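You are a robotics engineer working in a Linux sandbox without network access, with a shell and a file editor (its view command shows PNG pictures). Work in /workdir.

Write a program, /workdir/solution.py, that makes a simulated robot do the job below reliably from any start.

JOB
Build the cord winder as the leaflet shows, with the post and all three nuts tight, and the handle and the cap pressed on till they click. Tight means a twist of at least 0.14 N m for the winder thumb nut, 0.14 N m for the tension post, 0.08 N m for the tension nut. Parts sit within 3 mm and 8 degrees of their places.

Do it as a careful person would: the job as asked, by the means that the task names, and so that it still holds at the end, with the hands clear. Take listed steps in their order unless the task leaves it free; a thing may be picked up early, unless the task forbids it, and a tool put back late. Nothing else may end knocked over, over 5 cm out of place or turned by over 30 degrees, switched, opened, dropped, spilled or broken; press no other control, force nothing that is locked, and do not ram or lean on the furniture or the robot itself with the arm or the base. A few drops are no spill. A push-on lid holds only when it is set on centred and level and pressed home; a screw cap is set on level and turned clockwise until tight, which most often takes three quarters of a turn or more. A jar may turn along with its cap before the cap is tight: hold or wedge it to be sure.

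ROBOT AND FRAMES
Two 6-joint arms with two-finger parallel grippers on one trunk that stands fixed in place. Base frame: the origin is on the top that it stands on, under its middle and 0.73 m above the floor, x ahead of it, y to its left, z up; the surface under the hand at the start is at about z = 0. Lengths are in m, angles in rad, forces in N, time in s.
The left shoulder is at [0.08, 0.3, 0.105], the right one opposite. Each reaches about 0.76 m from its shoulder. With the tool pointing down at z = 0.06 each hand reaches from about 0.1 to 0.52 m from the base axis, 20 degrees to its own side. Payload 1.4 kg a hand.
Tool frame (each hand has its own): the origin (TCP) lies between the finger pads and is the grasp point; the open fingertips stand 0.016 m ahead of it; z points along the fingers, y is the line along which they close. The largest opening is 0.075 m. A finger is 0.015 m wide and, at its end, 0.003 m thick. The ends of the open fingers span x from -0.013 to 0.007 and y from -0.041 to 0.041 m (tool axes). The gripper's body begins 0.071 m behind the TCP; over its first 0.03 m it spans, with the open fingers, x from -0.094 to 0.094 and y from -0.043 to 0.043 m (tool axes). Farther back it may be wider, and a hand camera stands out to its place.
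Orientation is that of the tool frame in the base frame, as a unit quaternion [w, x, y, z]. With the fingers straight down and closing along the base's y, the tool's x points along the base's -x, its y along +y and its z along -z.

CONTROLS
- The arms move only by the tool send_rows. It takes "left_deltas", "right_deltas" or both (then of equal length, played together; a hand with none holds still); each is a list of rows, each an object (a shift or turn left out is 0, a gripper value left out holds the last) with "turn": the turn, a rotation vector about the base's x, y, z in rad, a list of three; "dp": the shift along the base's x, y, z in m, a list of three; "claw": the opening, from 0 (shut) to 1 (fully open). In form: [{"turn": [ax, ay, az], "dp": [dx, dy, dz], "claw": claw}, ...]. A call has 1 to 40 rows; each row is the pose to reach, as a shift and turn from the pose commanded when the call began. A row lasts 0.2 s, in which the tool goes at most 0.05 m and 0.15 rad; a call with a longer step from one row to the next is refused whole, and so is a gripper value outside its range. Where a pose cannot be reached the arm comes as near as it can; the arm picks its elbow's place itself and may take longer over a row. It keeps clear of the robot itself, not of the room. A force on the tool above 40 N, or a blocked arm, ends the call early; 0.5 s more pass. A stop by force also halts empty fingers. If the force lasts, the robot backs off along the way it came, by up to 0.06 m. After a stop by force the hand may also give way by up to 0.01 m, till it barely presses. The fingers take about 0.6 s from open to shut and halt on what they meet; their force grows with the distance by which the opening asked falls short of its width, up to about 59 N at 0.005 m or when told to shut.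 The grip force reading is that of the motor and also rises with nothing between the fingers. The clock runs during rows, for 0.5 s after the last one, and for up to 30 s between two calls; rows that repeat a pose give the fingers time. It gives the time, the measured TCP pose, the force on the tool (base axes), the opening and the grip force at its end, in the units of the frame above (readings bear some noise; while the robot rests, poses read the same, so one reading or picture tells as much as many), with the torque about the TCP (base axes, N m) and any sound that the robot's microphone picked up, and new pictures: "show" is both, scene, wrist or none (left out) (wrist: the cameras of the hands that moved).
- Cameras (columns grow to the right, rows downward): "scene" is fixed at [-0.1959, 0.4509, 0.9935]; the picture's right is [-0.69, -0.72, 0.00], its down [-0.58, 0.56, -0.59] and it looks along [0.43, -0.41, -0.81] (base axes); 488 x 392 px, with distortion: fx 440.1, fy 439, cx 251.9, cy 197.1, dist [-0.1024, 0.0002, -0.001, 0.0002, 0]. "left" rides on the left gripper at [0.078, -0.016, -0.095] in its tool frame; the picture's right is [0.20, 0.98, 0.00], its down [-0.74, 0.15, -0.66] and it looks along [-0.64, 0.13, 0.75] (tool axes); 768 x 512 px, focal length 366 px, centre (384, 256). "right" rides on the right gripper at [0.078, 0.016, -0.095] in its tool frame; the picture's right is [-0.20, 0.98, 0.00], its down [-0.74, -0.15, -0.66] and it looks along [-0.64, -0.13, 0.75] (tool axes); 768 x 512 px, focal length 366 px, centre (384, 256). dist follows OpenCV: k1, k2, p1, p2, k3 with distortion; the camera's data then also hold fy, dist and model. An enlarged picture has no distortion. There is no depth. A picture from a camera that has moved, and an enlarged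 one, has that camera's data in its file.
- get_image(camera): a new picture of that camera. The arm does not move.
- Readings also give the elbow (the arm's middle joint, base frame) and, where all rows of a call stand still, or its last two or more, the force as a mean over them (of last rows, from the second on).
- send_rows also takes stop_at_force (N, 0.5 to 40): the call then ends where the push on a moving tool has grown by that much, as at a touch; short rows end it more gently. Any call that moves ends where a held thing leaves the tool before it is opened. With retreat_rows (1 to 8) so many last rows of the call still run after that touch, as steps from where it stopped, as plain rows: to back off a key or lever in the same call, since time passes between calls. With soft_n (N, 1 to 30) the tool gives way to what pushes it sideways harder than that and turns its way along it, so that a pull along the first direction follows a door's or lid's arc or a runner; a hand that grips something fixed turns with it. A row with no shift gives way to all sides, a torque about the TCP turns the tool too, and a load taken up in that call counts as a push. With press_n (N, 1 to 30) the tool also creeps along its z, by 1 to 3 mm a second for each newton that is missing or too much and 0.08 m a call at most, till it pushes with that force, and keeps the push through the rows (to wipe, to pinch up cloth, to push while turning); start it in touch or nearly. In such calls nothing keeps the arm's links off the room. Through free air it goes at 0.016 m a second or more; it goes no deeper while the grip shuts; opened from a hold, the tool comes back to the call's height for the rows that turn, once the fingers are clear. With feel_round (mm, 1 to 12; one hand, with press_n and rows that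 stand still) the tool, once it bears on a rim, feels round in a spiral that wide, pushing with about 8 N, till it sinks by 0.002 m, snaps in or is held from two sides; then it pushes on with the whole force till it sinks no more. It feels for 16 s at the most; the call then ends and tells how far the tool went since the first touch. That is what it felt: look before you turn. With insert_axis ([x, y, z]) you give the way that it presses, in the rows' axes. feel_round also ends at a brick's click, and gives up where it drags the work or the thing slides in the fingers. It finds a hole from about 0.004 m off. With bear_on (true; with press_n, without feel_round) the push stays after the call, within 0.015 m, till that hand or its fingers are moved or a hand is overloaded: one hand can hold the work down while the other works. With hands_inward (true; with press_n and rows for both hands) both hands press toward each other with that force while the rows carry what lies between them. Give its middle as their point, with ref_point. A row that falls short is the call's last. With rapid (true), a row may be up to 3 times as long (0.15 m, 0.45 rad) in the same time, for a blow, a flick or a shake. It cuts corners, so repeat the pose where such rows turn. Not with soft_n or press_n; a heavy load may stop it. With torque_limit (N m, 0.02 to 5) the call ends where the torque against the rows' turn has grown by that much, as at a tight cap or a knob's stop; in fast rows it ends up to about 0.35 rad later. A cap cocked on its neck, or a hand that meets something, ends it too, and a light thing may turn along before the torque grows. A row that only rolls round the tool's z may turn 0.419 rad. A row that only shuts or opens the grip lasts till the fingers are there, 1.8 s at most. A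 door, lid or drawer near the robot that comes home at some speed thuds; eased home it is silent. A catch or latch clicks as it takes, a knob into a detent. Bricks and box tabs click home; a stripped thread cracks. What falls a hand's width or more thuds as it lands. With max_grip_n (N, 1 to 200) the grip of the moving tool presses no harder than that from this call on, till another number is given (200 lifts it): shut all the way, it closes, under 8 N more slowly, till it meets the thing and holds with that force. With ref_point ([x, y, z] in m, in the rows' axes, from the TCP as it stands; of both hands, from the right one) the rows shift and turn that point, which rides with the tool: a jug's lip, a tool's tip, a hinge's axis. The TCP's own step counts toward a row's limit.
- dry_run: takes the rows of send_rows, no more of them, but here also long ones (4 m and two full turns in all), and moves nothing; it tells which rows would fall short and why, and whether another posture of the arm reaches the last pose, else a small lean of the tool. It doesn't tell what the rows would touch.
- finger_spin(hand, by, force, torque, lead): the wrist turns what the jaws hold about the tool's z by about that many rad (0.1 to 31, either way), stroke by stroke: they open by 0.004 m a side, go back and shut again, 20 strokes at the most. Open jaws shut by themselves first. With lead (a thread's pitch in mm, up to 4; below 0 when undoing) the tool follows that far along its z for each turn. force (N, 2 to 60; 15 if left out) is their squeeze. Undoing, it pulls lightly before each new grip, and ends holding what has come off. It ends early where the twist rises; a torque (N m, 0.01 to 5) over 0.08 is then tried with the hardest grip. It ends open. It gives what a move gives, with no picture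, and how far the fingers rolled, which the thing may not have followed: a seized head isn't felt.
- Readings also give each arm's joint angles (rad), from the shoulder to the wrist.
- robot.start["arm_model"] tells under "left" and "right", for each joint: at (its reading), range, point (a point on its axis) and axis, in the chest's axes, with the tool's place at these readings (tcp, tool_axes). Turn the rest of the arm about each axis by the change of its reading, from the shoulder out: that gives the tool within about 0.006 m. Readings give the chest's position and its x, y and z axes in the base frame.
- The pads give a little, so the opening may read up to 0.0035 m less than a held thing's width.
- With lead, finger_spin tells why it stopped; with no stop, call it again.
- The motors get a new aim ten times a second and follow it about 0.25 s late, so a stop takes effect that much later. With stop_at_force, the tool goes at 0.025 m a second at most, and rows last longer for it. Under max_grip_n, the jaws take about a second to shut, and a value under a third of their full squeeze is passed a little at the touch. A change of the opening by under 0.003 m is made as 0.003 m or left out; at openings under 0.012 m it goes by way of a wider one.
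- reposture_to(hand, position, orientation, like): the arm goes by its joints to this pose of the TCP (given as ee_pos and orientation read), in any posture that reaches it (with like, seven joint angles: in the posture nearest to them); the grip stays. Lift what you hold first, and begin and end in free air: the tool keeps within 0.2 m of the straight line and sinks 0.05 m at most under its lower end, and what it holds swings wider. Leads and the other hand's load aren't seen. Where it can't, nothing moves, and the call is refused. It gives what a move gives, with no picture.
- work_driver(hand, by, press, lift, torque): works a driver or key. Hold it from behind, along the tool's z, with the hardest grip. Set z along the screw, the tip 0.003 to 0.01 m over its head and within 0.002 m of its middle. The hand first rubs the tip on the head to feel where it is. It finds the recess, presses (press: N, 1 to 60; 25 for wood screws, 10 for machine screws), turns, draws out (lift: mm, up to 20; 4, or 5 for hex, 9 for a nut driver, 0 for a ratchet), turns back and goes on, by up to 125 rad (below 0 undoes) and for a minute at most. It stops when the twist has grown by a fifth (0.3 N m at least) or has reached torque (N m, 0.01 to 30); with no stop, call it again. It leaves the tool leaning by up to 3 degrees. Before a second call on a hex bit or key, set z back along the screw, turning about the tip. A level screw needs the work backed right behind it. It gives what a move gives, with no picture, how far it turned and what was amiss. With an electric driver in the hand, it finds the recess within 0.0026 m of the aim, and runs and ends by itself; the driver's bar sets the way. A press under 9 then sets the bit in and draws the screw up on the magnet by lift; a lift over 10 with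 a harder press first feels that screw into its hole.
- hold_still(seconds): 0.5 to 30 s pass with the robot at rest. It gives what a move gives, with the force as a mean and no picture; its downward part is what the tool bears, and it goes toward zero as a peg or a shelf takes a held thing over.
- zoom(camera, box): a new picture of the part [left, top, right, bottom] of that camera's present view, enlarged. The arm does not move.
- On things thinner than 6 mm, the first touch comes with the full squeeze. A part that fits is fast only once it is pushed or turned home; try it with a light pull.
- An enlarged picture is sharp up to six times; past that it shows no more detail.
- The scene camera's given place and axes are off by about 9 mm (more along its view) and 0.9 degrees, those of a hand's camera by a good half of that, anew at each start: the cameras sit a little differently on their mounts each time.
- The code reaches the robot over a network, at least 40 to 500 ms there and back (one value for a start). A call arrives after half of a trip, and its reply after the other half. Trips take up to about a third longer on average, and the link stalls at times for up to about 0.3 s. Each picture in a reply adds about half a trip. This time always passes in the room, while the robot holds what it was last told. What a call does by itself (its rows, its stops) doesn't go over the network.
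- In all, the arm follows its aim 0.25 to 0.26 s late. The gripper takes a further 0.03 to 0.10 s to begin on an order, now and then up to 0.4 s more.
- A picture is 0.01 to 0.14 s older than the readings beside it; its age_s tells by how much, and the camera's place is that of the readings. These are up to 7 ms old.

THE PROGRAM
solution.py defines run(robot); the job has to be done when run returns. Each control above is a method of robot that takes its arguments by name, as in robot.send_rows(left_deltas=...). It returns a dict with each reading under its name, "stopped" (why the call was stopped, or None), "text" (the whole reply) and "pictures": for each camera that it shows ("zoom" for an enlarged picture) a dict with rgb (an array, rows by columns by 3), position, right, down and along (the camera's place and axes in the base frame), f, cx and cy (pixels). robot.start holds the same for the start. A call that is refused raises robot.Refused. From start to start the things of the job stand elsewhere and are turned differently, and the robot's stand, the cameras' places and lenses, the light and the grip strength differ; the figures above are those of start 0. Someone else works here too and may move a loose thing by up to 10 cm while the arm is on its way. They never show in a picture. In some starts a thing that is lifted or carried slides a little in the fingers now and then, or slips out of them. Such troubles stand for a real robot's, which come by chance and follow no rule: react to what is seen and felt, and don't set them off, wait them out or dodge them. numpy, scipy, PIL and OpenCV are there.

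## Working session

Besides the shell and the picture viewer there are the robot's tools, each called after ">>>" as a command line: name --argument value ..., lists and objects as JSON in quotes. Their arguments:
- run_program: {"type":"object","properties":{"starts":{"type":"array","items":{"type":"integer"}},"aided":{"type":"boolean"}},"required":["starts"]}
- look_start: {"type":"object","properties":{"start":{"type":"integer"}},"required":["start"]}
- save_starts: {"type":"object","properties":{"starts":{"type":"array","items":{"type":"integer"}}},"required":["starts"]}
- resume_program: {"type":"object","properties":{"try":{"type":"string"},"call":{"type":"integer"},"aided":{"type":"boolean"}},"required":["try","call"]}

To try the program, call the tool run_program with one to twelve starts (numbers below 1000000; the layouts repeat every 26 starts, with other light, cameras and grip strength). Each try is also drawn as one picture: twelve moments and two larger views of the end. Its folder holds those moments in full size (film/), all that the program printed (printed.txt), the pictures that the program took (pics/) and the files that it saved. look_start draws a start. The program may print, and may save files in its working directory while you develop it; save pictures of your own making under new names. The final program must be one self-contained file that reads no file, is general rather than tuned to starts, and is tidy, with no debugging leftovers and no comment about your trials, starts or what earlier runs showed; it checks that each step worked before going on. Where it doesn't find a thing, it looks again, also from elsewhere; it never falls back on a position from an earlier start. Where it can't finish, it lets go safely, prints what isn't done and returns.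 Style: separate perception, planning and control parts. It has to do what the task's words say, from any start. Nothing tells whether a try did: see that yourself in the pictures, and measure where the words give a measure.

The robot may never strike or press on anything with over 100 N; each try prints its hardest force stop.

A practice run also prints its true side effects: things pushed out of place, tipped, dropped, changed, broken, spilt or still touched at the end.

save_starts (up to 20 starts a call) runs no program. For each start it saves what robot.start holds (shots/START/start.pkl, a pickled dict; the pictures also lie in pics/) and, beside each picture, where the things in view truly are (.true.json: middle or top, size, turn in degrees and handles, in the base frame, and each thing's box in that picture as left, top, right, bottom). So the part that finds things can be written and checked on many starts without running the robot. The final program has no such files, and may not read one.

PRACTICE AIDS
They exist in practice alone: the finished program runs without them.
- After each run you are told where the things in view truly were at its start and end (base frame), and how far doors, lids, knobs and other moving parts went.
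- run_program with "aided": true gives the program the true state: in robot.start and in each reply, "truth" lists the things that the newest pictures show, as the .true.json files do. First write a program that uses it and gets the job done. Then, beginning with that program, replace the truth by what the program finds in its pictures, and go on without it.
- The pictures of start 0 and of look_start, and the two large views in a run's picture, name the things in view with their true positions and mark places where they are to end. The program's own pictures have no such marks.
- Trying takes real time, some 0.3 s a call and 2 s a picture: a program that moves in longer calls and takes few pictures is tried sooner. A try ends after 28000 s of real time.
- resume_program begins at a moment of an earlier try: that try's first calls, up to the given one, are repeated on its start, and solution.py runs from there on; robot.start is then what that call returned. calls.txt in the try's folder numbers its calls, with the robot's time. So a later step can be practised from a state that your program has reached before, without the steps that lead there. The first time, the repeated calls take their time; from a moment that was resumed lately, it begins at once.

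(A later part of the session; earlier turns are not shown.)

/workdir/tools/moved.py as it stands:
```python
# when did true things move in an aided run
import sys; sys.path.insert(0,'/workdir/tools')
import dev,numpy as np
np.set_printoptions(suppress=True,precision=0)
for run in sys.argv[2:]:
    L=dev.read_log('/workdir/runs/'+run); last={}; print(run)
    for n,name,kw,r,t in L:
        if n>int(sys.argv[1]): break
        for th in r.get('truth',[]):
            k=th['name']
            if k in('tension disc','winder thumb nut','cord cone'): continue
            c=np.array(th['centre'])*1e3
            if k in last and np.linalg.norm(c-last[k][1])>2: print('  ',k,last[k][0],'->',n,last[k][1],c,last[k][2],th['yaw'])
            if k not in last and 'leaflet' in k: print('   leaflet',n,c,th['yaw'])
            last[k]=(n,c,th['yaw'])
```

>>> run_program --starts '[131,132,133,134,135,136,138,139,141,142,147,156]' --aided true

```text
start 131: the program ran to its end; ended at 1891 s after 1064 calls; force stops 0; side effects: none; picture: runs/027_start131/film.png
truly, at the start (base frame, m): crank wheel middle [0.102, -0.07, 0.031], turned 89.0 degrees; idler gear middle [0.333, 0.093, 0.01], turned 161.0 degrees; reel pinion middle [0.206, -0.173, 0.035], turned -104.0 degrees; drive flange middle [0.312, 0.058, 0.013], turned -89.0 degrees; top flange middle [0.346, -0.311, 0.006], turned 0.0 degrees; tension disc middle [0.494, -0.276, 0.02], turned -45.0 degrees; tension disc middle [0.54, -0.322, 0.023], turned -45.0 degrees; tension spring middle [0.564, -0.107, 0.007], turned 134.0 degrees; cord guide middle [0.666, -0.284, 0.041], turned -45.0 degrees; winder thumb nut middle [0.442, -0.408, 0.007], turned 175.0 degrees; idler cap middle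 [0.155, 0.051, 0.006], turned -141.0 degrees; crank handle middle [0.188, 0.127, 0.009], turned -146.0 degrees; winder thumb nut middle [0.247, -0.227, 0.007], turned 170.0 degrees; tension post middle [0.695, -0.231, 0.009], turned -49.0 degrees; tension nut middle [0.679, -0.129, 0.007], turned -86.0 degrees; winder parts board middle [0.56, -0.285, 0.013], turned -45.0 degrees
truly, at the end (base frame, m): crank wheel middle [0.278, -0.026, 0.047], turned -35.0 degrees; idler gear middle [0.329, -0.074, 0.026], turned 60.0 degrees; reel pinion middle [0.357, -0.103, 0.051], turned -178.0 degrees; drive flange middle [0.358, -0.103, 0.036], turned -58.0 degrees; reel core middle [0.358, -0.103, 0.058], turned 47.0 degrees; top flange middle [0.357, -0.103, 0.08], turned 74.0 degrees; tension disc middle [0.402, -0.147, 0.049], turned -47.0 degrees; tension disc middle [0.401, -0.147, 0.054], turned -5.0 degrees; tension spring middle [0.401, -0.147, 0.059], turned 148.0 degrees; cord guide middle [0.433, -0.178, 0.031], turned -45.0 degrees; winder thumb nut middle [0.358, -0.103, 0.094], turned 5.0 degrees; idler cap middle [0.329, -0.075, 0.042], turned -175.0 degrees; crank handle middle [0.246, -0.004, 0.072], turned 67.0 degrees; winder thumb nut middle [0.286, -0.032, 0.062], turned -132.0 degrees; tension post middle [0.402, -0.147, 0.041], turned -159.0 degrees; tension nut middle [0.402, -0.147, 0.073], turned -46.0 degrees
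The cord winder is built.
cpu 100 mem 220

start 132: the program ran to its end; ended at 2205 s after 1028 calls; force stops 0; side effects: none; picture: runs/027_start132/film.png
truly, at the start (base frame, m): crank wheel middle [0.219, -0.128, 0.031], turned 126.0 degrees; idler gear middle [0.153, 0.041, 0.01], turned 90.0 degrees; reel pinion middle [0.249, 0.091, 0.035], turned -19.0 degrees; drive flange middle [0.316, -0.272, 0.006], turned -110.0 degrees; reel core middle [0.31, -0.174, 0.022], turned -77.0 degrees; top flange middle [0.357, -0.512, 0.006], turned 11.0 degrees; tension disc middle [0.494, -0.276, 0.02], turned -45.0 degrees; tension disc middle [0.54, -0.322, 0.023], turned -45.0 degrees; tension spring middle [0.41, -0.155, 0.021], turned -19.0 degrees; cord guide middle [0.666, -0.284, 0.041], turned -45.0 degrees; winder thumb nut middle [0.617, -0.454, 0.007], turned -46.0 degrees; idler cap middle [0.1, -0.005, 0.006], turned -77.0 degrees; crank handle middle [0.085, -0.071, 0.009], turned -133.0 degrees; winder thumb nut middle [0.348, -0.332, 0.007], turned -28.0 degrees; tension post middle [0.714, -0.215, 0.009], turned -142.0 degrees; tension nut middle [0.532, -0.515, 0.007], turned 51.0 degrees
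truly, at the end (base frame, m): crank wheel middle [0.279, -0.024, 0.047], turned -47.0 degrees; idler gear middle [0.329, -0.075, 0.026], turned -106.0 degrees; reel pinion middle [0.358, -0.103, 0.051], turned -48.0 degrees; drive flange middle [0.358, -0.103, 0.036], turned -108.0 degrees; reel core middle [0.357, -0.103, 0.058], turned -24.0 degrees; top flange middle [0.358, -0.103, 0.08], turned 113.0 degrees; tension disc middle [0.402, -0.147, 0.049], turned -17.0 degrees; tension disc middle [0.402, -0.147, 0.054], turned -17.0 degrees; tension spring middle [0.402, -0.147, 0.059], turned -35.0 degrees; cord guide middle [0.433, -0.178, 0.031], turned -45.0 degrees; winder thumb nut middle [0.286, -0.032, 0.062], turned 15.0 degrees; idler cap middle [0.329, -0.075, 0.042], turned -33.0 degrees; crank handle middle [0.252, 0.004, 0.072], turned 59.0 degrees; winder thumb nut middle [0.358, -0.103, 0.094], turned -83.0 degrees; tension post middle [0.402, -0.147, 0.041], turned -140.0 degrees; tension nut middle [0.402, -0.147, 0.073], turned 108.0 degrees
The cord winder is built.
cpu 87 mem 220

start 133: the program ran to its end; ended at 1743 s after 967 calls; force stops 0; side effects: none; picture: runs/027_start133/film.png
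truly, at the start (base frame, m): crank wheel middle [0.103, 0.128, 0.031], turned 107.0 degrees; idler gear middle [0.173, -0.13, 0.01], turned 106.0 degrees; reel pinion middle [0.295, -0.032, 0.035], turned 18.0 degrees; drive flange middle [0.293, -0.38, 0.006], turned 142.0 degrees; reel core middle [0.504, -0.306, 0.022], turned 123.0 degrees; top flange middle [0.412, -0.577, 0.006], turned 71.0 degrees; tension disc middle [0.494, -0.418, 0.02], turned -45.0 degrees; tension disc middle [0.54, -0.464, 0.023], turned -45.0 degrees; cord guide middle [0.666, -0.426, 0.041], turned -45.0 degrees; winder thumb nut middle [0.168, -0.294, 0.007], turned -103.0 degrees; crank handle middle [0.16, -0.224, 0.009], turned -92.0 degrees; winder thumb nut middle [0.305, -0.3, 0.007], turned -148.0 degrees; tension post middle [0.454, -0.434, 0.021], turned -2.0 degrees; tension nut middle [0.635, -0.274, 0.007], turned 155.0 degrees; cord winder leaflet middle [0.528, -0.032, 0.133], turned -45.0 degrees; winder parts board middle [0.56, -0.426, 0.013], turned -45.0 degrees
truly, at the end (base frame, m): crank wheel middle [0.279, -0.166, 0.047], turned -43.0 degrees; idler gear middle [0.329, -0.216, 0.026], turned -110.0 degrees; reel pinion middle [0.358, -0.244, 0.051], turned -12.0 degrees; drive flange middle [0.358, -0.244, 0.036], turned 107.0 degrees; reel core middle [0.358, -0.244, 0.058], turned 140.0 degrees; top flange middle [0.358, -0.244, 0.08], turned 119.0 degrees; tension disc middle [0.402, -0.288, 0.049], turned 119.0 degrees; tension disc middle [0.402, -0.288, 0.054], turned -18.0 degrees; tension spring middle [0.401, -0.288, 0.059], turned -45.0 degrees; cord guide middle [0.432, -0.32, 0.031], turned 134.0 degrees; winder thumb nut middle [0.358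, -0.245, 0.094], turned 166.0 degrees; idler cap middle [0.329, -0.216, 0.042], turned 114.0 degrees; crank handle middle [0.25, -0.14, 0.072], turned 165.0 degrees; winder thumb nut middle [0.286, -0.173, 0.062], turned 75.0 degrees; tension post middle [0.402, -0.288, 0.041], turned -103.0 degrees; tension nut middle [0.402, -0.288, 0.073], turned 159.0 degrees
The cord winder is built.
cpu 98 mem 217

start 134: the program ran to its end; ended at 2518 s after 1352 calls; force stops 0; side effects: none; picture: runs/027_start134/film.png
truly, at the start (base frame, m): crank wheel middle [0.252, 0.383, 0.031], turned 65.0 degrees; idler gear middle [0.439, 0.475, 0.01], turned 138.0 degrees; reel pinion middle [0.137, 0.162, 0.035], turned -167.0 degrees; drive flange middle [0.25, 0.145, 0.021], turned 152.0 degrees; reel core middle [0.128, 0.082, 0.022], turned 178.0 degrees; top flange middle [0.257, -0.285, 0.006], turned 102.0 degrees; tension disc middle [0.254, -0.095, 0.02], turned -90.0 degrees; tension disc middle [0.254, -0.16, 0.023], turned -90.0 degrees; tension spring middle [0.424, -0.102, 0.007], turned 77.0 degrees; cord guide middle [0.37, -0.222, 0.041], turned -90.0 degrees; winder thumb nut middle [0.409, -0.021, 0.007], turned -179.0 degrees; idler cap middle [0.194, 0.22, 0.006], turned 131.0 degrees; crank handle middle [0.346, 0.441, 0.009], turned -169.0 degrees; winder thumb nut middle [0.111, -0.004, 0.007], turned -37.0 degrees; tension post middle [0.124, -0.228, 0.009], turned -87.0 degrees; tension nut middle [0.121, -0.179, 0.007], turned 168.0 degrees
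truly, at the end (base frame, m): crank wheel middle [0.28, 0.235, 0.047], turned -91.0 degrees; idler gear middle [0.28, 0.165, 0.026], turned -82.0 degrees; drive flange middle [0.28, 0.124, 0.036], turned -150.0 degrees; top flange middle [0.28, 0.124, 0.08], turned -43.0 degrees; tension disc middle [0.28, 0.062, 0.049], turned 72.0 degrees; tension disc middle [0.28, 0.062, 0.054], turned 82.0 degrees; tension spring middle [0.28, 0.061, 0.059], turned 121.0 degrees; cord guide middle [0.28, 0.018, 0.031], turned -90.0 degrees; winder thumb nut middle [0.28, 0.225, 0.062], turned -152.0 degrees; idler cap middle [0.28, 0.165, 0.042], turned 122.0 degrees; crank handle middle [0.281, 0.275, 0.072], turned -124.0 degrees; winder thumb nut middle [0.28, 0.124, 0.094], turned -8.0 degrees; tension post middle [0.28, 0.062, 0.041], turned 156.0 degrees; tension nut middle [0.28, 0.062, 0.073], turned -11.0 degrees; winder parts board middle [0.294, -0.147, 0.013], turned -90.0 degrees; cord winder leaflet middle [0.545, 0.158, 0.133], turned -87.0 degrees
The cord winder is built.
cpu 111 mem 255

start 135: the program ran to its end; ended at 2262 s after 1063 calls; force stops 0; side effects: none; picture: runs/027_start135/film.png
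truly, at the start (base frame, m): crank wheel middle [0.508, 0.08, 0.031], turned -153.0 degrees; idler gear middle [0.093, -0.112, 0.01], turned -144.0 degrees; reel pinion middle [0.225, -0.123, 0.035], turned 146.0 degrees; drive flange middle [0.418, -0.695, 0.006], turned -14.0 degrees; reel core middle [0.5, -0.67, 0.022], turned 164.0 degrees; top flange middle [0.406, -0.446, 0.014], turned -125.0 degrees; tension disc middle [0.304, -0.495, 0.02], turned -90.0 degrees; tension disc middle [0.304, -0.56, 0.023], turned -90.0 degrees; cord guide middle [0.42, -0.622, 0.041], turned -90.0 degrees; winder thumb nut middle [0.41, -0.53, 0.019], turned 37.0 degrees; idler cap middle [0.189, 0.04, 0.006], turned -4.0 degrees; crank handle middle [0.291, -0.033, 0.009], turned 56.0 degrees; winder thumb nut middle [0.244, -0.493, 0.019], turned -133.0 degrees; tension post middle [0.326, -0.312, 0.023], turned 105.0 degrees; tension nut middle [0.338, -0.679, 0.007], turned -118.0 degrees; winder parts board middle [0.345, -0.548, 0.013], turned -90.0 degrees
truly, at the end (base frame, m): crank wheel middle [0.334, -0.165, 0.047], turned -113.0 degrees; idler gear middle [0.33, -0.236, 0.026], turned -176.0 degrees; drive flange middle [0.33, -0.276, 0.036], turned -18.0 degrees; reel core middle [0.33, -0.276, 0.058], turned -88.0 degrees; top flange middle [0.33, -0.276, 0.08], turned 152.0 degrees; tension disc middle [0.33, -0.338, 0.049], turned -76.0 degrees; tension disc middle [0.33, -0.338, 0.054], turned -67.0 degrees; tension spring middle [0.33, -0.338, 0.059], turned -22.0 degrees; cord guide middle [0.33, -0.382, 0.031], turned -90.0 degrees; winder thumb nut middle [0.33, -0.276, 0.094], turned 81.0 degrees; idler cap middle [0.33, -0.235, 0.042],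 turned 135.0 degrees; crank handle middle [0.349, -0.129, 0.072], turned 141.0 degrees; winder thumb nut middle [0.33, -0.175, 0.062], turned -64.0 degrees; tension post middle [0.33, -0.338, 0.041], turned -111.0 degrees; tension nut middle [0.33, -0.338, 0.073], turned -73.0 degrees; winder parts board middle [0.345, -0.547, 0.013], turned -90.0 degrees
The cord winder is built.
cpu 112 mem 222

start 136: the program ran to its end; ended at 2317 s after 1264 calls; force stops 0; side effects: none; picture: runs/027_start136/film.png
truly, at the start (base frame, m): crank wheel middle [0.058, 0.137, 0.031], turned 179.0 degrees; idler gear middle [0.163, 0.036, 0.01], turned 123.0 degrees; reel pinion middle [0.25, 0.203, 0.035], turned -5.0 degrees; drive flange middle [0.435, -0.124, 0.02], turned -148.0 degrees; reel core middle [0.396, -0.04, 0.022], turned -11.0 degrees; top flange middle [0.641, -0.484, 0.006], turned -5.0 degrees; tension disc middle [0.494, -0.276, 0.02], turned -45.0 degrees; tension disc middle [0.54, -0.322, 0.023], turned -45.0 degrees; cord guide middle [0.666, -0.284, 0.041], turned -45.0 degrees; winder thumb nut middle [0.54, -0.474, 0.007], turned 80.0 degrees; idler cap middle [0.231, 0.104, 0.006], turned -1.0 degrees; crank handle middle [0.233, -0.066, 0.009], turned 154.0 degrees; winder thumb nut middle [0.689, -0.359, 0.007], turned -27.0 degrees; tension post middle [0.4, -0.251, 0.009], turned -157.0 degrees; tension nut middle [0.178, -0.191, 0.007], turned -156.0 degrees; winder parts board middle [0.56, -0.285, 0.013], turned -45.0 degrees
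truly, at the end (base frame, m): crank wheel middle [0.278, -0.025, 0.047], turned -40.0 degrees; idler gear middle [0.329, -0.074, 0.026], turned 49.0 degrees; reel pinion middle [0.358, -0.103, 0.051], turned -67.0 degrees; drive flange middle [0.358, -0.103, 0.036], turned 175.0 degrees; reel core middle [0.357, -0.103, 0.058], turned -23.0 degrees; top flange middle [0.358, -0.102, 0.08], turned 39.0 degrees; tension disc middle [0.401, -0.147, 0.049], turned -18.0 degrees; tension disc middle [0.401, -0.147, 0.054], turned 131.0 degrees; tension spring middle [0.401, -0.147, 0.059], turned 5.0 degrees; cord guide middle [0.433, -0.178, 0.031], turned -45.0 degrees; winder thumb nut middle [0.358, -0.103, 0.094], turned 5.0 degrees; idler cap middle [0.329, -0.075, 0.042], turned -30.0 degrees; crank handle middle [0.248, 0.0, 0.072], turned 176.0 degrees; winder thumb nut middle [0.286, -0.032, 0.062], turned 36.0 degrees; tension post middle [0.402, -0.147, 0.041], turned -84.0 degrees; tension nut middle [0.402, -0.147, 0.073], turned 6.0 degrees
The cord winder is built.
cpu 157 mem 229

start 138: the program ran to its end; ended at 1921 s after 1080 calls; force stops 0; side effects: none; picture: runs/027_start138/film.png
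truly, at the start (base frame, m): crank wheel middle [0.196, 0.145, 0.031], turned -91.0 degrees; idler gear middle [0.443, 0.298, 0.01], turned 120.0 degrees; reel pinion middle [0.442, 0.171, 0.035], turned -73.0 degrees; drive flange middle [0.238, -0.147, 0.017], turned 169.0 degrees; reel core middle [0.367, 0.213, 0.036], turned 112.0 degrees; top flange middle [0.448, 0.093, 0.006], turned 120.0 degrees; tension disc middle [0.321, -0.116, 0.02], turned -99.0 degrees; cord guide middle [0.415, -0.26, 0.041], turned -99.0 degrees; winder thumb nut middle [0.154, -0.161, 0.007], turned 40.0 degrees; idler cap middle [0.152, 0.236, 0.006], turned -44.0 degrees; crank handle middle [0.358, 0.427, 0.009], turned -55.0 degrees; winder thumb nut middle [0.387, -0.312, 0.01], turned 165.0 degrees; tension post middle [0.434, -0.306, 0.009], turned -107.0 degrees; tension nut middle [0.112, 0.118, 0.007], turned -38.0 degrees; winder parts board middle [0.353, -0.174, 0.013], turned -99.0 degrees; cord cone middle [0.64, -0.295, 0.083], turned -90.0 degrees
truly, at the end (base frame, m): crank wheel middle [0.329, 0.235, 0.047], turned -85.0 degrees; idler gear middle [0.33, 0.164, 0.026], turned -68.0 degrees; drive flange middle [0.33, 0.125, 0.036], turned 98.0 degrees; reel core middle [0.33, 0.125, 0.058], turned 31.0 degrees; top flange middle [0.33, 0.125, 0.08], turned 103.0 degrees; tension disc middle [0.33, 0.062, 0.049], turned -87.0 degrees; tension disc middle [0.33, 0.062, 0.054], turned 86.0 degrees; tension spring middle [0.331, 0.062, 0.059], turned 46.0 degrees; cord guide middle [0.33, 0.018, 0.031], turned -90.0 degrees; winder thumb nut middle [0.33, 0.225, 0.062], turned -105.0 degrees; idler cap middle [0.33, 0.165, 0.042], turned 15.0 degrees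; crank handle middle [0.326, 0.274, 0.072], turned -123.0 degrees; winder thumb nut middle [0.33, 0.124, 0.094], turned 69.0 degrees; tension post middle [0.33, 0.062, 0.041], turned -142.0 degrees; tension nut middle [0.33, 0.062, 0.073], turned -166.0 degrees; winder parts board middle [0.352, -0.174, 0.013], turned -99.0 degrees
The cord winder is built.
cpu 108 mem 239

start 139: the program ran to its end; ended at 1994 s after 1107 calls; force stops 0; side effects: none; picture: runs/027_start139/film.png
truly, at the start (base frame, m): crank wheel middle [0.323, 0.26, 0.031], turned -113.0 degrees; idler gear middle [0.167, 0.113, 0.01], turned -22.0 degrees; reel pinion middle [0.108, -0.06, 0.035], turned -118.0 degrees; drive flange middle [0.167, -0.236, 0.006], turned -87.0 degrees; reel core middle [0.198, -0.578, 0.017], turned 83.0 degrees; top flange middle [0.481, -0.416, 0.006], turned -31.0 degrees; tension disc middle [0.211, -0.384, 0.02], turned -95.0 degrees; cord guide middle [0.314, -0.521, 0.041], turned -95.0 degrees; idler cap middle [0.277, 0.147, 0.006], turned 147.0 degrees; crank handle middle [0.329, 0.111, 0.009], turned 13.0 degrees; winder thumb nut middle [0.347, -0.092, 0.007], turned -128.0 degrees; tension post middle [0.356, -0.132, 0.009], turned 37.0 degrees; tension nut middle [0.281, -0.146, 0.021], turned -95.0 degrees; cord winder leaflet middle [0.551, -0.123, 0.133], turned -92.0 degrees; winder parts board middle [0.247, -0.44, 0.013], turned -95.0 degrees; cord cone middle [0.6, -0.43, 0.083], turned -90.0 degrees
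truly, at the end (base frame, m): crank wheel middle [0.279, -0.015, 0.047], turned -86.0 degrees; idler gear middle [0.28, -0.085, 0.026], turned -67.0 degrees; reel pinion middle [0.28, -0.126, 0.051], turned 153.0 degrees; drive flange middle [0.28, -0.125, 0.036], turned 32.0 degrees; reel core middle [0.28, -0.126, 0.058], turned 94.0 degrees; top flange middle [0.28, -0.126, 0.08], turned -61.0 degrees; tension disc middle [0.28, -0.188, 0.049], turned 167.0 degrees; tension disc middle [0.28, -0.188, 0.054], turned -34.0 degrees; tension spring middle [0.28, -0.187, 0.059], turned -50.0 degrees; cord guide middle [0.28, -0.232, 0.031], turned -90.0 degrees; winder thumb nut middle [0.28, -0.126, 0.094], turned -50.0 degrees; idler cap middle [0.28, -0.085, 0.042], turned -34.0 degrees; crank handle middle [0.276, 0.024, 0.072], turned 60.0 degrees; winder thumb nut middle [0.28, -0.025, 0.062], turned 144.0 degrees; tension post middle [0.28, -0.188, 0.041], turned -48.0 degrees; tension nut middle [0.28, -0.188, 0.073], turned -84.0 degrees
The cord winder is built.
cpu 99 mem 226

start 141: the program ran to its end; ended at 2128 s after 1193 calls; force stops 0; side effects: none; picture: runs/027_start141/film.png
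truly, at the start (base frame, m): crank wheel middle [0.262, 0.19, 0.031], turned 157.0 degrees; idler gear middle [0.15, -0.209, 0.01], turned 5.0 degrees; reel pinion middle [-0.038, 0.148, 0.035], turned 157.0 degrees; drive flange middle [0.441, -0.022, 0.006], turned 122.0 degrees; reel core middle [0.36, -0.351, 0.022], turned 36.0 degrees; top flange middle [0.693, -0.372, 0.006], turned -133.0 degrees; tension disc middle [0.494, -0.276, 0.02], turned -45.0 degrees; tension disc middle [0.54, -0.322, 0.023], turned -45.0 degrees; tension spring middle [0.427, -0.26, 0.007], turned 117.0 degrees; cord guide middle [0.666, -0.284, 0.041], turned -45.0 degrees; winder thumb nut middle [0.475, -0.192, 0.007], turned 31.0 degrees; idler cap middle [0.132, 0.086, 0.006], turned 106.0 degrees; crank handle middle [0.204, -0.119, 0.009], turned 58.0 degrees; winder thumb nut middle [0.31, -0.177, 0.007], turned -85.0 degrees; tension post middle [0.512, -0.141, 0.009], turned -175.0 degrees; tension nut middle [0.365, -0.416, 0.007], turned -90.0 degrees
truly, at the end (base frame, m): crank wheel middle [0.276, -0.034, 0.047], turned 12.0 degrees; idler gear middle [0.329, -0.075, 0.026], turned 153.0 degrees; reel pinion middle [0.357, -0.103, 0.051], turned -31.0 degrees; drive flange middle [0.357, -0.103, 0.036], turned 90.0 degrees; reel core middle [0.358, -0.103, 0.058], turned 97.0 degrees; top flange middle [0.358, -0.103, 0.08], turned -77.0 degrees; tension disc middle [0.402, -0.147, 0.049], turned 133.0 degrees; tension disc middle [0.402, -0.147, 0.054], turned 130.0 degrees; tension spring middle [0.402, -0.147, 0.059], turned -61.0 degrees; cord guide middle [0.433, -0.178, 0.031], turned -45.0 degrees; winder thumb nut middle [0.358, -0.103, 0.094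], turned 141.0 degrees; idler cap middle [0.329, -0.075, 0.042], turned 70.0 degrees; crank handle middle [0.238, -0.042, 0.072], turned 91.0 degrees; winder thumb nut middle [0.286, -0.032, 0.062], turned 110.0 degrees; tension post middle [0.402, -0.147, 0.041], turned -113.0 degrees; tension nut middle [0.402, -0.147, 0.073], turned 168.0 degrees
The cord winder is built.
cpu 127 mem 218

start 142: the program ran to its end; ended at 2208 s after 1167 calls; force stops 0; side effects: none; picture: runs/027_start142/film.png
truly, at the start (base frame, m): crank wheel middle [0.241, 0.193, 0.031], turned -24.0 degrees; idler gear middle [0.123, -0.126, 0.01], turned -49.0 degrees; reel pinion middle [0.376, -0.056, 0.035], turned 116.0 degrees; drive flange middle [0.449, -0.35, 0.006], turned 79.0 degrees; reel core middle [0.337, -0.312, 0.036], turned 142.0 degrees; top flange middle [0.266, -0.398, 0.009], turned -119.0 degrees; tension disc middle [0.304, -0.495, 0.02], turned -90.0 degrees; tension disc middle [0.304, -0.56, 0.023], turned -90.0 degrees; cord guide middle [0.42, -0.622, 0.041], turned -90.0 degrees; winder thumb nut middle [0.419, -0.657, 0.007], turned 141.0 degrees; idler cap middle [0.333, 0.204, 0.006], turned -75.0 degrees; crank handle middle [0.552, 0.065, 0.009], turned -2.0 degrees; winder thumb nut middle [0.195, -0.538, 0.007], turned -179.0 degrees; tension post middle [0.333, -0.708, 0.009], turned -39.0 degrees; tension nut middle [0.563, -0.547, 0.007], turned -165.0 degrees; winder parts board middle [0.345, -0.548, 0.013], turned -90.0 degrees
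truly, at the end (base frame, m): crank wheel middle [0.329, -0.165, 0.047], turned -86.0 degrees; idler gear middle [0.33, -0.236, 0.026], turned 60.0 degrees; drive flange middle [0.33, -0.275, 0.036], turned 32.0 degrees; reel core middle [0.33, -0.275, 0.058], turned 49.0 degrees; top flange middle [0.33, -0.275, 0.08], turned 147.0 degrees; tension disc middle [0.33, -0.338, 0.049], turned 99.0 degrees; tension disc middle [0.33, -0.338, 0.054], turned 118.0 degrees; tension spring middle [0.33, -0.338, 0.059], turned 2.0 degrees; cord guide middle [0.33, -0.382, 0.031], turned -90.0 degrees; winder thumb nut middle [0.33, -0.175, 0.062], turned -122.0 degrees; idler cap middle [0.33, -0.235, 0.042], turned 149.0 degrees; crank handle middle [0.327, -0.125, 0.072], turned 149.0 degrees; winder thumb nut middle [0.33, -0.276, 0.094], turned -106.0 degrees; tension post middle [0.33, -0.338, 0.041], turned -139.0 degrees; tension nut middle [0.33, -0.338, 0.073], turned 162.0 degrees; winder parts board middle [0.345, -0.547, 0.013], turned -90.0 degrees
The cord winder is built.
cpu 121 mem 238

start 147: the program ran to its end; ended at 2352 s after 1090 calls; force stops 0; side effects: none; picture: runs/027_start147/film.png
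truly, at the start (base frame, m): crank wheel middle [0.186, -0.134, 0.031], turned -96.0 degrees; idler gear middle [0.033, 0.126, 0.01], turned -82.0 degrees; reel pinion middle [0.106, -0.067, 0.035], turned 51.0 degrees; drive flange middle [0.697, -0.336, 0.006], turned -117.0 degrees; reel core middle [0.409, -0.175, 0.036], turned 157.0 degrees; top flange middle [0.693, -0.162, 0.006], turned -119.0 degrees; tension disc middle [0.494, -0.276, 0.02], turned -45.0 degrees; tension disc middle [0.54, -0.322, 0.023], turned -45.0 degrees; cord guide middle [0.666, -0.284, 0.041], turned -45.0 degrees; winder thumb nut middle [0.375, -0.262, 0.007], turned -14.0 degrees; winder thumb nut middle [0.524, -0.076, 0.007], turned -39.0 degrees; tension post middle [0.569, -0.426, 0.012], turned -68.0 degrees; tension nut middle [0.356, -0.315, 0.007], turned 22.0 degrees; winder parts board middle [0.56, -0.285, 0.013], turned -45.0 degrees; cord winder leaflet middle [0.534, 0.098, 0.133], turned -45.0 degrees
truly, at the end (base frame, m): crank wheel middle [0.278, -0.026, 0.047], turned -38.0 degrees; idler gear middle [0.329, -0.074, 0.026], turned -134.0 degrees; reel pinion middle [0.358, -0.103, 0.051], turned 86.0 degrees; drive flange middle [0.358, -0.103, 0.036], turned -94.0 degrees; reel core middle [0.358, -0.103, 0.058], turned 52.0 degrees; top flange middle [0.358, -0.103, 0.08], turned -100.0 degrees; tension disc middle [0.402, -0.147, 0.049], turned 132.0 degrees; tension disc middle [0.401, -0.147, 0.054], turned 132.0 degrees; tension spring middle [0.401, -0.147, 0.059], turned 54.0 degrees; cord guide middle [0.433, -0.178, 0.031], turned -45.0 degrees; winder thumb nut middle [0.358, -0.103, 0.094], turned 29.0 degrees; idler cap middle [0.329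, -0.075, 0.042], turned 1.0 degrees; crank handle middle [0.247, -0.002, 0.072], turned 173.0 degrees; winder thumb nut middle [0.286, -0.032, 0.062], turned 2.0 degrees; tension post middle [0.402, -0.147, 0.041], turned -117.0 degrees; tension nut middle [0.402, -0.147, 0.073], turned 55.0 degrees
The cord winder is built.
cpu 97 mem 220

start 156: the program ran to its end; ended at 2094 s after 1094 calls; force stops 0; side effects: none; picture: runs/027_start156/film.png
truly, at the start (base frame, m): crank wheel middle [0.36, 0.375, 0.031], turned 93.0 degrees; idler gear middle [0.113, 0.041, 0.01], turned -129.0 degrees; reel pinion middle [0.378, -0.035, 0.035], turned 163.0 degrees; drive flange middle [0.37, -0.268, 0.006], turned -70.0 degrees; reel core middle [0.147, -0.445, 0.022], turned 95.0 degrees; top flange middle [0.295, -0.6, 0.006], turned 131.0 degrees; tension disc middle [0.254, -0.345, 0.02], turned -90.0 degrees; tension disc middle [0.254, -0.41, 0.023], turned -90.0 degrees; cord guide middle [0.37, -0.472, 0.041], turned -90.0 degrees; idler cap middle [0.297, 0.078, 0.006], turned -105.0 degrees; crank handle middle [0.137, 0.191, 0.009], turned -176.0 degrees; winder thumb nut middle [0.432, -0.392, 0.007], turned 179.0 degrees; tension post middle [0.192, -0.563, 0.009], turned -130.0 degrees; tension nut middle [0.19, -0.183, 0.007], turned 134.0 degrees; winder parts board middle [0.295, -0.398, 0.013], turned -90.0 degrees; cord winder leaflet middle [0.541, -0.149, 0.133], turned -86.0 degrees
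truly, at the end (base frame, m): crank wheel middle [0.278, -0.015, 0.047], turned -81.0 degrees; idler gear middle [0.28, -0.086, 0.026], turned 34.0 degrees; reel pinion middle [0.28, -0.126, 0.051], turned 166.0 degrees; drive flange middle [0.279, -0.126, 0.036], turned -16.0 degrees; reel core middle [0.279, -0.127, 0.058], turned 134.0 degrees; top flange middle [0.279, -0.126, 0.08], turned -95.0 degrees; tension disc middle [0.28, -0.188, 0.049], turned 165.0 degrees; tension disc middle [0.28, -0.188, 0.054], turned -30.0 degrees; tension spring middle [0.28, -0.188, 0.059], turned 72.0 degrees; cord guide middle [0.28, -0.232, 0.031], turned -90.0 degrees; winder thumb nut middle [0.28, -0.025, 0.062], turned -141.0 degrees; idler cap middle [0.28, -0.085, 0.042], turned -126.0 degrees; crank handle middle [0.272, 0.024, 0.072], turned 130.0 degrees; winder thumb nut middle [0.28, -0.126, 0.094], turned -119.0 degrees; tension post middle [0.28, -0.188, 0.041], turned 171.0 degrees; tension nut middle [0.28, -0.188, 0.073], turned -24.0 degrees
The cord winder is built.
cpu 95 mem 219
```

```bash
cd /workdir && ls runs | tail -15 && grep PRINT runs/027*/log.txt | cut -c1-200 | head -80
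```

```text
026_start120
026_start121
026_start128
027_start131
027_start132
027_start133
027_start134
027_start135
027_start136
027_start138
027_start139
027_start141
027_start142
027_start147
027_start156
runs/027_start131/log.txt: 148 PRINT Trying again, as the left arm was stopped: stopped in row 7 (left hand): the held thing left the tool; the commanded pose is now the measured one
runs/027_start131/log.txt:1064 PRINT The cord winder is built.
runs/027_start132/log.txt:1028 PRINT The cord winder is built.
runs/027_start133/log.txt: 967 PRINT The cord winder is built.
runs/027_start134/log.txt: 326 PRINT Trying again, as the left arm was stopped: stopped in row 6 (left hand): the held thing left the tool; the commanded pose is now the measured one
runs/027_start134/log.txt:1352 PRINT The cord winder is built.
runs/027_start135/log.txt: 833 PRINT Trying again, as the right arm cannot reach that far
runs/027_start135/log.txt: 841 PRINT Trying again, as the right arm was stopped: out of reach
runs/027_start135/log.txt:1063 PRINT The cord winder is built.
runs/027_start136/log.txt: 317 PRINT Trying again, as the idler gear does not go down
runs/027_start136/log.txt:1264 PRINT The cord winder is built.
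runs/027_start138/log.txt:1080 PRINT The cord winder is built.
runs/027_start139/log.txt:1107 PRINT The cord winder is built.
runs/027_start141/log.txt: 271 PRINT Trying again, as the right arm was stopped: stopped in row 12 (right hand): the held thing left the tool; the commanded pose is now the measured one
runs/027_start141/log.txt: 790 PRINT Trying again, as the right arm was stopped: stopped in row 34 (right hand): the held thing left the tool; the commanded pose is now the measured one
runs/027_start141/log.txt:1193 PRINT The cord winder is built.
runs/027_start142/log.txt: 214 PRINT Trying again, as the right arm was stopped: stopped in row 6 (right hand): the held thing left the tool; the commanded pose is now the measured one
runs/027_start142/log.txt: 418 PRINT Trying again, as the thumb nut is not where it was
runs/027_start142/log.txt:1167 PRINT The cord winder is built.
runs/027_start147/log.txt: 485 PRINT Trying again, as the fingers did not close on the drive flange
runs/027_start147/log.txt:1090 PRINT The cord winder is built.
runs/027_start156/log.txt: 230 PRINT Trying again, as the crank handle is not where it was
runs/027_start156/log.txt:1094 PRINT The cord winder is built.
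```

```bash
cd /workdir && python tools/moved.py 100 $(ls runs | grep 027_) 2>&1 | cut -c1-200 | head -40
```

```text
027_start131
   leaflet 1 [530. 126. 133.] -45.0
027_start132
   leaflet 8 [575.  83. 133.] -45.0
027_start133
   leaflet 0 [528. -32. 133.] -45.0
027_start134
   leaflet 15 [545. 158. 133.] -87.0
027_start135
   leaflet 2 [ 562. -225.  133.] -88.0
027_start136
   leaflet 1 [526. 103. 133.] -41.0
027_start138
   leaflet 1 [610. 132. 133.] -88.0
027_start139
   leaflet 0 [ 551. -123.  133.] -92.0
027_start141
   leaflet 8 [564.  80. 133.] -43.0
027_start142
   leaflet 7 [ 614. -264.  133.] -90.0
027_start147
   leaflet 0 [534.  98. 133.] -45.0
   reel core 99 -> 100 [ 409. -175.   36.] [ 386. -129.   36.] 157.0 158.0
027_start156
   leaflet 0 [ 541. -149.  133.] -86.0
```

View /workdir/start0/pics/000_scene.png

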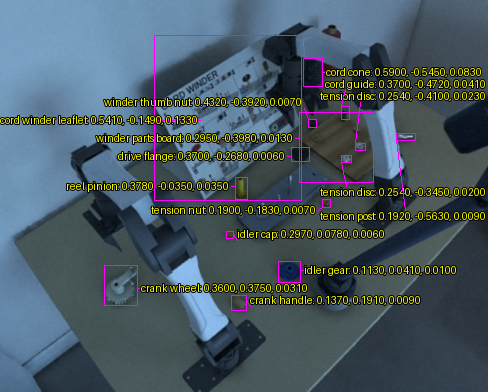

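```bash
cd /workdir && ls && ls start0 start0/pics && ls runs/027_start141 runs/027_start141/film | head -40
```

```text
exp
final_021.py
pics
runs
shots
solution.py
src
src_021
start0
tools
v
start0:
pics

start0/pics:
000_left.json
000_left.png
000_right.json
000_right.png
000_scene.json
000_scene.png
runs/027_start141:
calls.txt
film
film.png
log.pkl
log.txt
pics
printed.txt
solution.py

runs/027_start141/film:
00_0s.png
01_59s.png
02_113s.png
03_186s.png
04_309s.png
05_487s.png
06_748s.png
07_926s.png
08_1143s.png
09_1407s.png
10_1732s.png
11_2128s.png
```

```bash
cd /workdir; ls v | grep -i leaf | head
```

```text
## Context 3
Memory: keep <300 MB per run (OOM kills runs: "simulator could not run this start"). Stick-slip: ~2.5 mrad rms per try; kp ~[100,120,100,10,10,10]; vertical ~0.6-0.9 N/mm.
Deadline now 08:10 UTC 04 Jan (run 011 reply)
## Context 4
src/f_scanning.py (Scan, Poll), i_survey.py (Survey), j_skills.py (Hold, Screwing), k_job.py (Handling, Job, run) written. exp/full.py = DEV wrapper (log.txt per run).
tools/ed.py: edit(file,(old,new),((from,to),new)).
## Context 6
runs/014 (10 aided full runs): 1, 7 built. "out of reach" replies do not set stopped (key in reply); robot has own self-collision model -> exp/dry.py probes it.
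leaf.png
leaf2.png
```

View /workdir/v/leaf2.png

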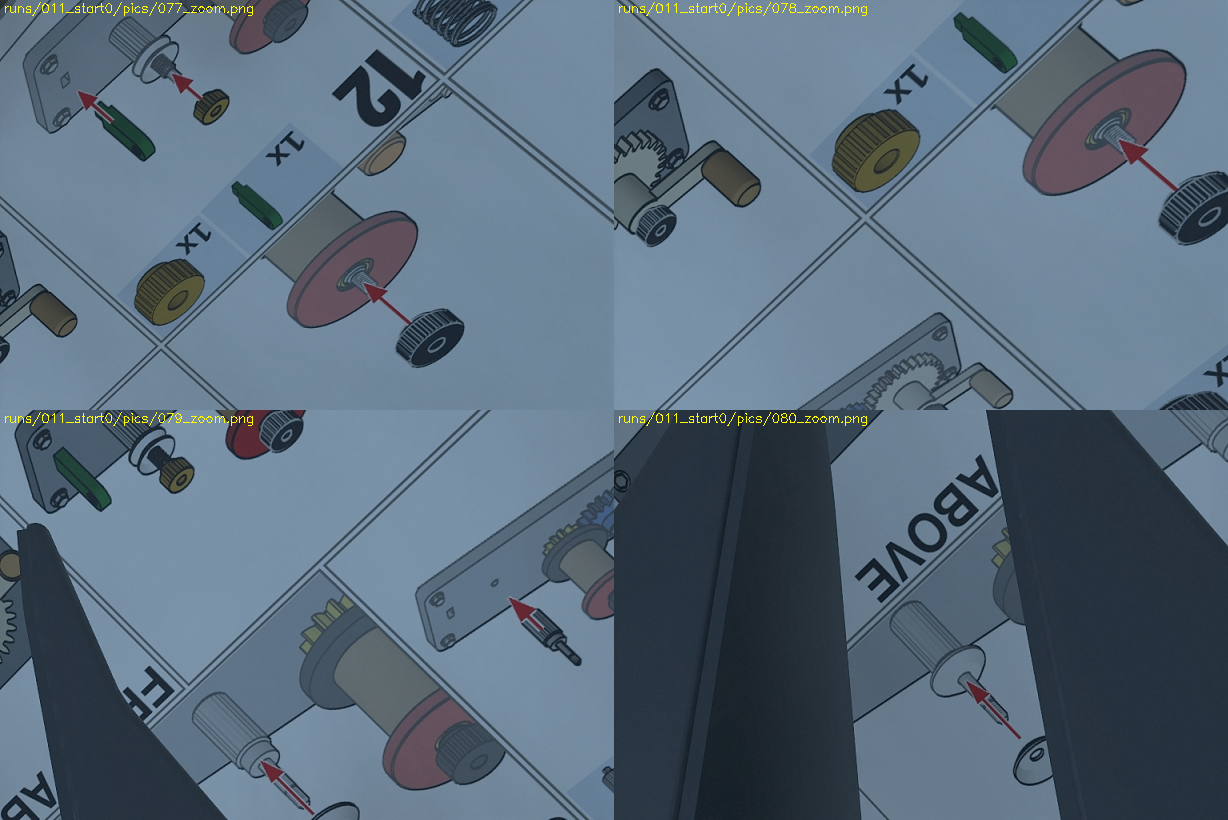

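View /workdir/v/leaf.png

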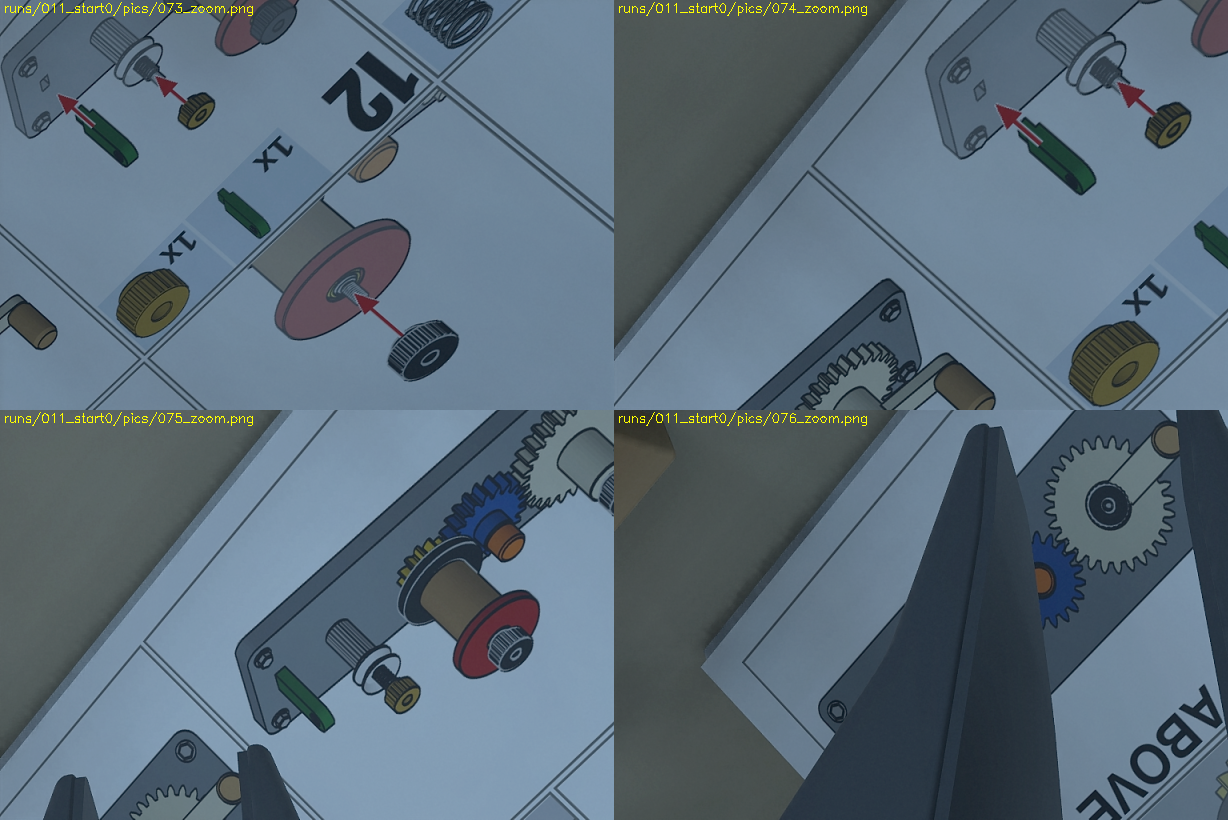

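```bash
cd /workdir && cp -r src src_027 && python tools/build.py /workdir/solution.py 2>&1 | tail -8 && cp solution.py final_027.py && wc solution.py && grep -n -i -E "truth|DEV|debug|trial|start [0-9]|run [0-9]|open\(|pickle|\.save|imwrite|TODO|earlier run|layout" solution.py | head -20; awk 'length>120' solution.py | wc -l; sed -n 1,40p solution.py
```

```text
unused arg hides eye
undefined set()
3584 lines; longest 127 over 130: 0 over 120: 29
  3584  22326 185100 solution.py
152:    """The covariance of a step of six numbers, from the standard deviations of its shift and turn."""
1858:        def is_open(a, b):
1870:            closed = next((leg for leg in zip(path, path[1:]) if not is_open(*leg)), None)
29
"""Builds the cord winder of the leaflet with two arms and their hand cameras.

Perception fits models of the plate, the board and the parts to the edges in pictures, and calibrates the arms on the way.
Planning finds free routes, grasps, and places on the table at which a part can be turned over.
Control moves the arms; it takes, fits, presses and screws the parts. The job goes through the leaflet and checks each step.
"""
import collections
import contextlib
import copy
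import functools
import itertools

import cv2
import numpy as np
from scipy import ndimage
from scipy.sparse.csgraph import dijkstra
from scipy.spatial import ConvexHull, QhullError
from scipy.spatial.transform import Rotation

cv2.setNumThreads(1)

# ======================================================================================
# Geometry and kinematics
# ======================================================================================

MM = 0.001
DEG = np.pi / 180
EX, EY, EZ = np.eye(3)


def unit(v):
    v = np.asarray(v, float)
    return v / np.maximum(np.linalg.norm(v, axis=-1, keepdims=True), 1e-12)


def rot(vector):
    return cv2.Rodrigues(np.asarray(vector, float))[0]


def rotvec(matrix):
```

```bash
cd /workdir && awk 'length>120 {print FILENAME": "FNR": "$0}' solution.py; grep -n "hides" src/*.py
```

```text
solution.py: 3: Perception fits models of the plate, the board and the parts to the edges in pictures, and calibrates the arms on the way.
solution.py: 5: Control moves the arms; it takes, fits, presses and screws the parts. The job goes through the leaflet and checks each step.
solution.py: 440:     """A spring: a tube to the touch, and a shining wire to the eye. heights: where each of its turns begins or ends, in mm."""
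solution.py: 704:         """The window that shows a mesh at a point (camera's axes) with some room to spare, and pitch metres to a pixel."""
solution.py: 1118:     """The hand and the things that may hide something within a radius of a point, with their poses in the camera's axes."""
solution.py: 1136:     """The likeliest level poses of a thing whose sides, each two ends and a weight, have more of a tone to their left."""
solution.py: 1430:     """A part's pose, moved along the line of sight by the share of a rise, known within a doubt, that the view leaves open."""
solution.py: 1659:     """Of the kinds that the leads name, the parts that fit an enlarged picture and their supports, the likeliest first."""
solution.py: 1781:         """The gap to things and the height over the table. The robot also keeps the arm, as it reads it, off its trunk."""
solution.py: 1849:         """The shortest route from the foot of one shaft to that of the other which keeps the wanted leeways, or None."""
solution.py: 2002:     """The place behind or on top of a part, as a Taking, from which the shut fingers can slide it along a way; or None."""
solution.py: 2102:         """The pose on the table with its middle over the origin and, if the part is round, its axis leaning toward x."""
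solution.py: 2160:     """The first move on the way to a goal: a taking, and the layover on the table that it leads to, if one is needed."""
solution.py: 2181:     """For each posture and point, the pixels to a millimetre of table; zero where the hand's camera would not see it."""
solution.py: 2345:         """Give up a move that ended early, which resets both arms' commands; from a barred posture go back along the trail."""
solution.py: 2356:         """Run through readings, one for each row, each joint commanded ahead by its friction and by a downward press."""
solution.py: 2384:         """The beginning of a path, as far as it is within the arm's limits or at least no further beyond them than now."""
solution.py: 2394:         """Rise straight, then draw back along the fingers, as far as the arm can. Gives how far it stays under its aim."""
solution.py: 2520:         In an unknown room it folds before it swings, edging on to the side to which it has been turned out of the way."""
solution.py: 2560:         """Find the plate, the leaflet, the board and the arms' errors. Gives the leaflet's stand and the views taken."""
solution.py: 2916:         """Go over a loose part, look at it once more and come down, feeling for the ground if it is near. Gives the arm."""
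solution.py: 3069:         """Lower the part past a height over its seat at which it may catch. Gives the seat as turned or shifted, or None.
solution.py: 3071:         It feels for teeth by turning, and else ever further to the sides, mostly along the pads, where it is least sure."""
solution.py: 3165:         """Turn by small steps with the hardest grip. Tells whether the twist rose well over what makes the part tight."""
solution.py: 3184:     tooth: the turn in degrees by which to feel for teeth at the last gate. keyed: it has to line up with the pinion's flats.
solution.py: 3332:         """The taking behind a part and a way to slide it to a handier place, or None; suffices: it can be taken there."""
solution.py: 3357:         """Leave a part that is in a hand at a roomy place or where it was taken; if that keeps failing, under the hand."""
solution.py: 3456:         """The ways to put a step's part, so held, in its place; one to be pressed or screwed is best held from above."""
solution.py: 3472:         """Bring a step's part one stage on: onto its spindle, down to its seat, or fast. Tells whether it is built in."""
src/b_mesh.py:157:    def hides(self, eye, points, slack=0.6 * MM):
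src/b_mesh.py:186:    def hides(self, eye, points):
src/d_picture.py:122:        keep = ~mesh.hides(eye, points)
src/d_picture.py:127:            keep[keep] = ~other.hides(back[:3, 3], apply(back, seen[keep]))
```

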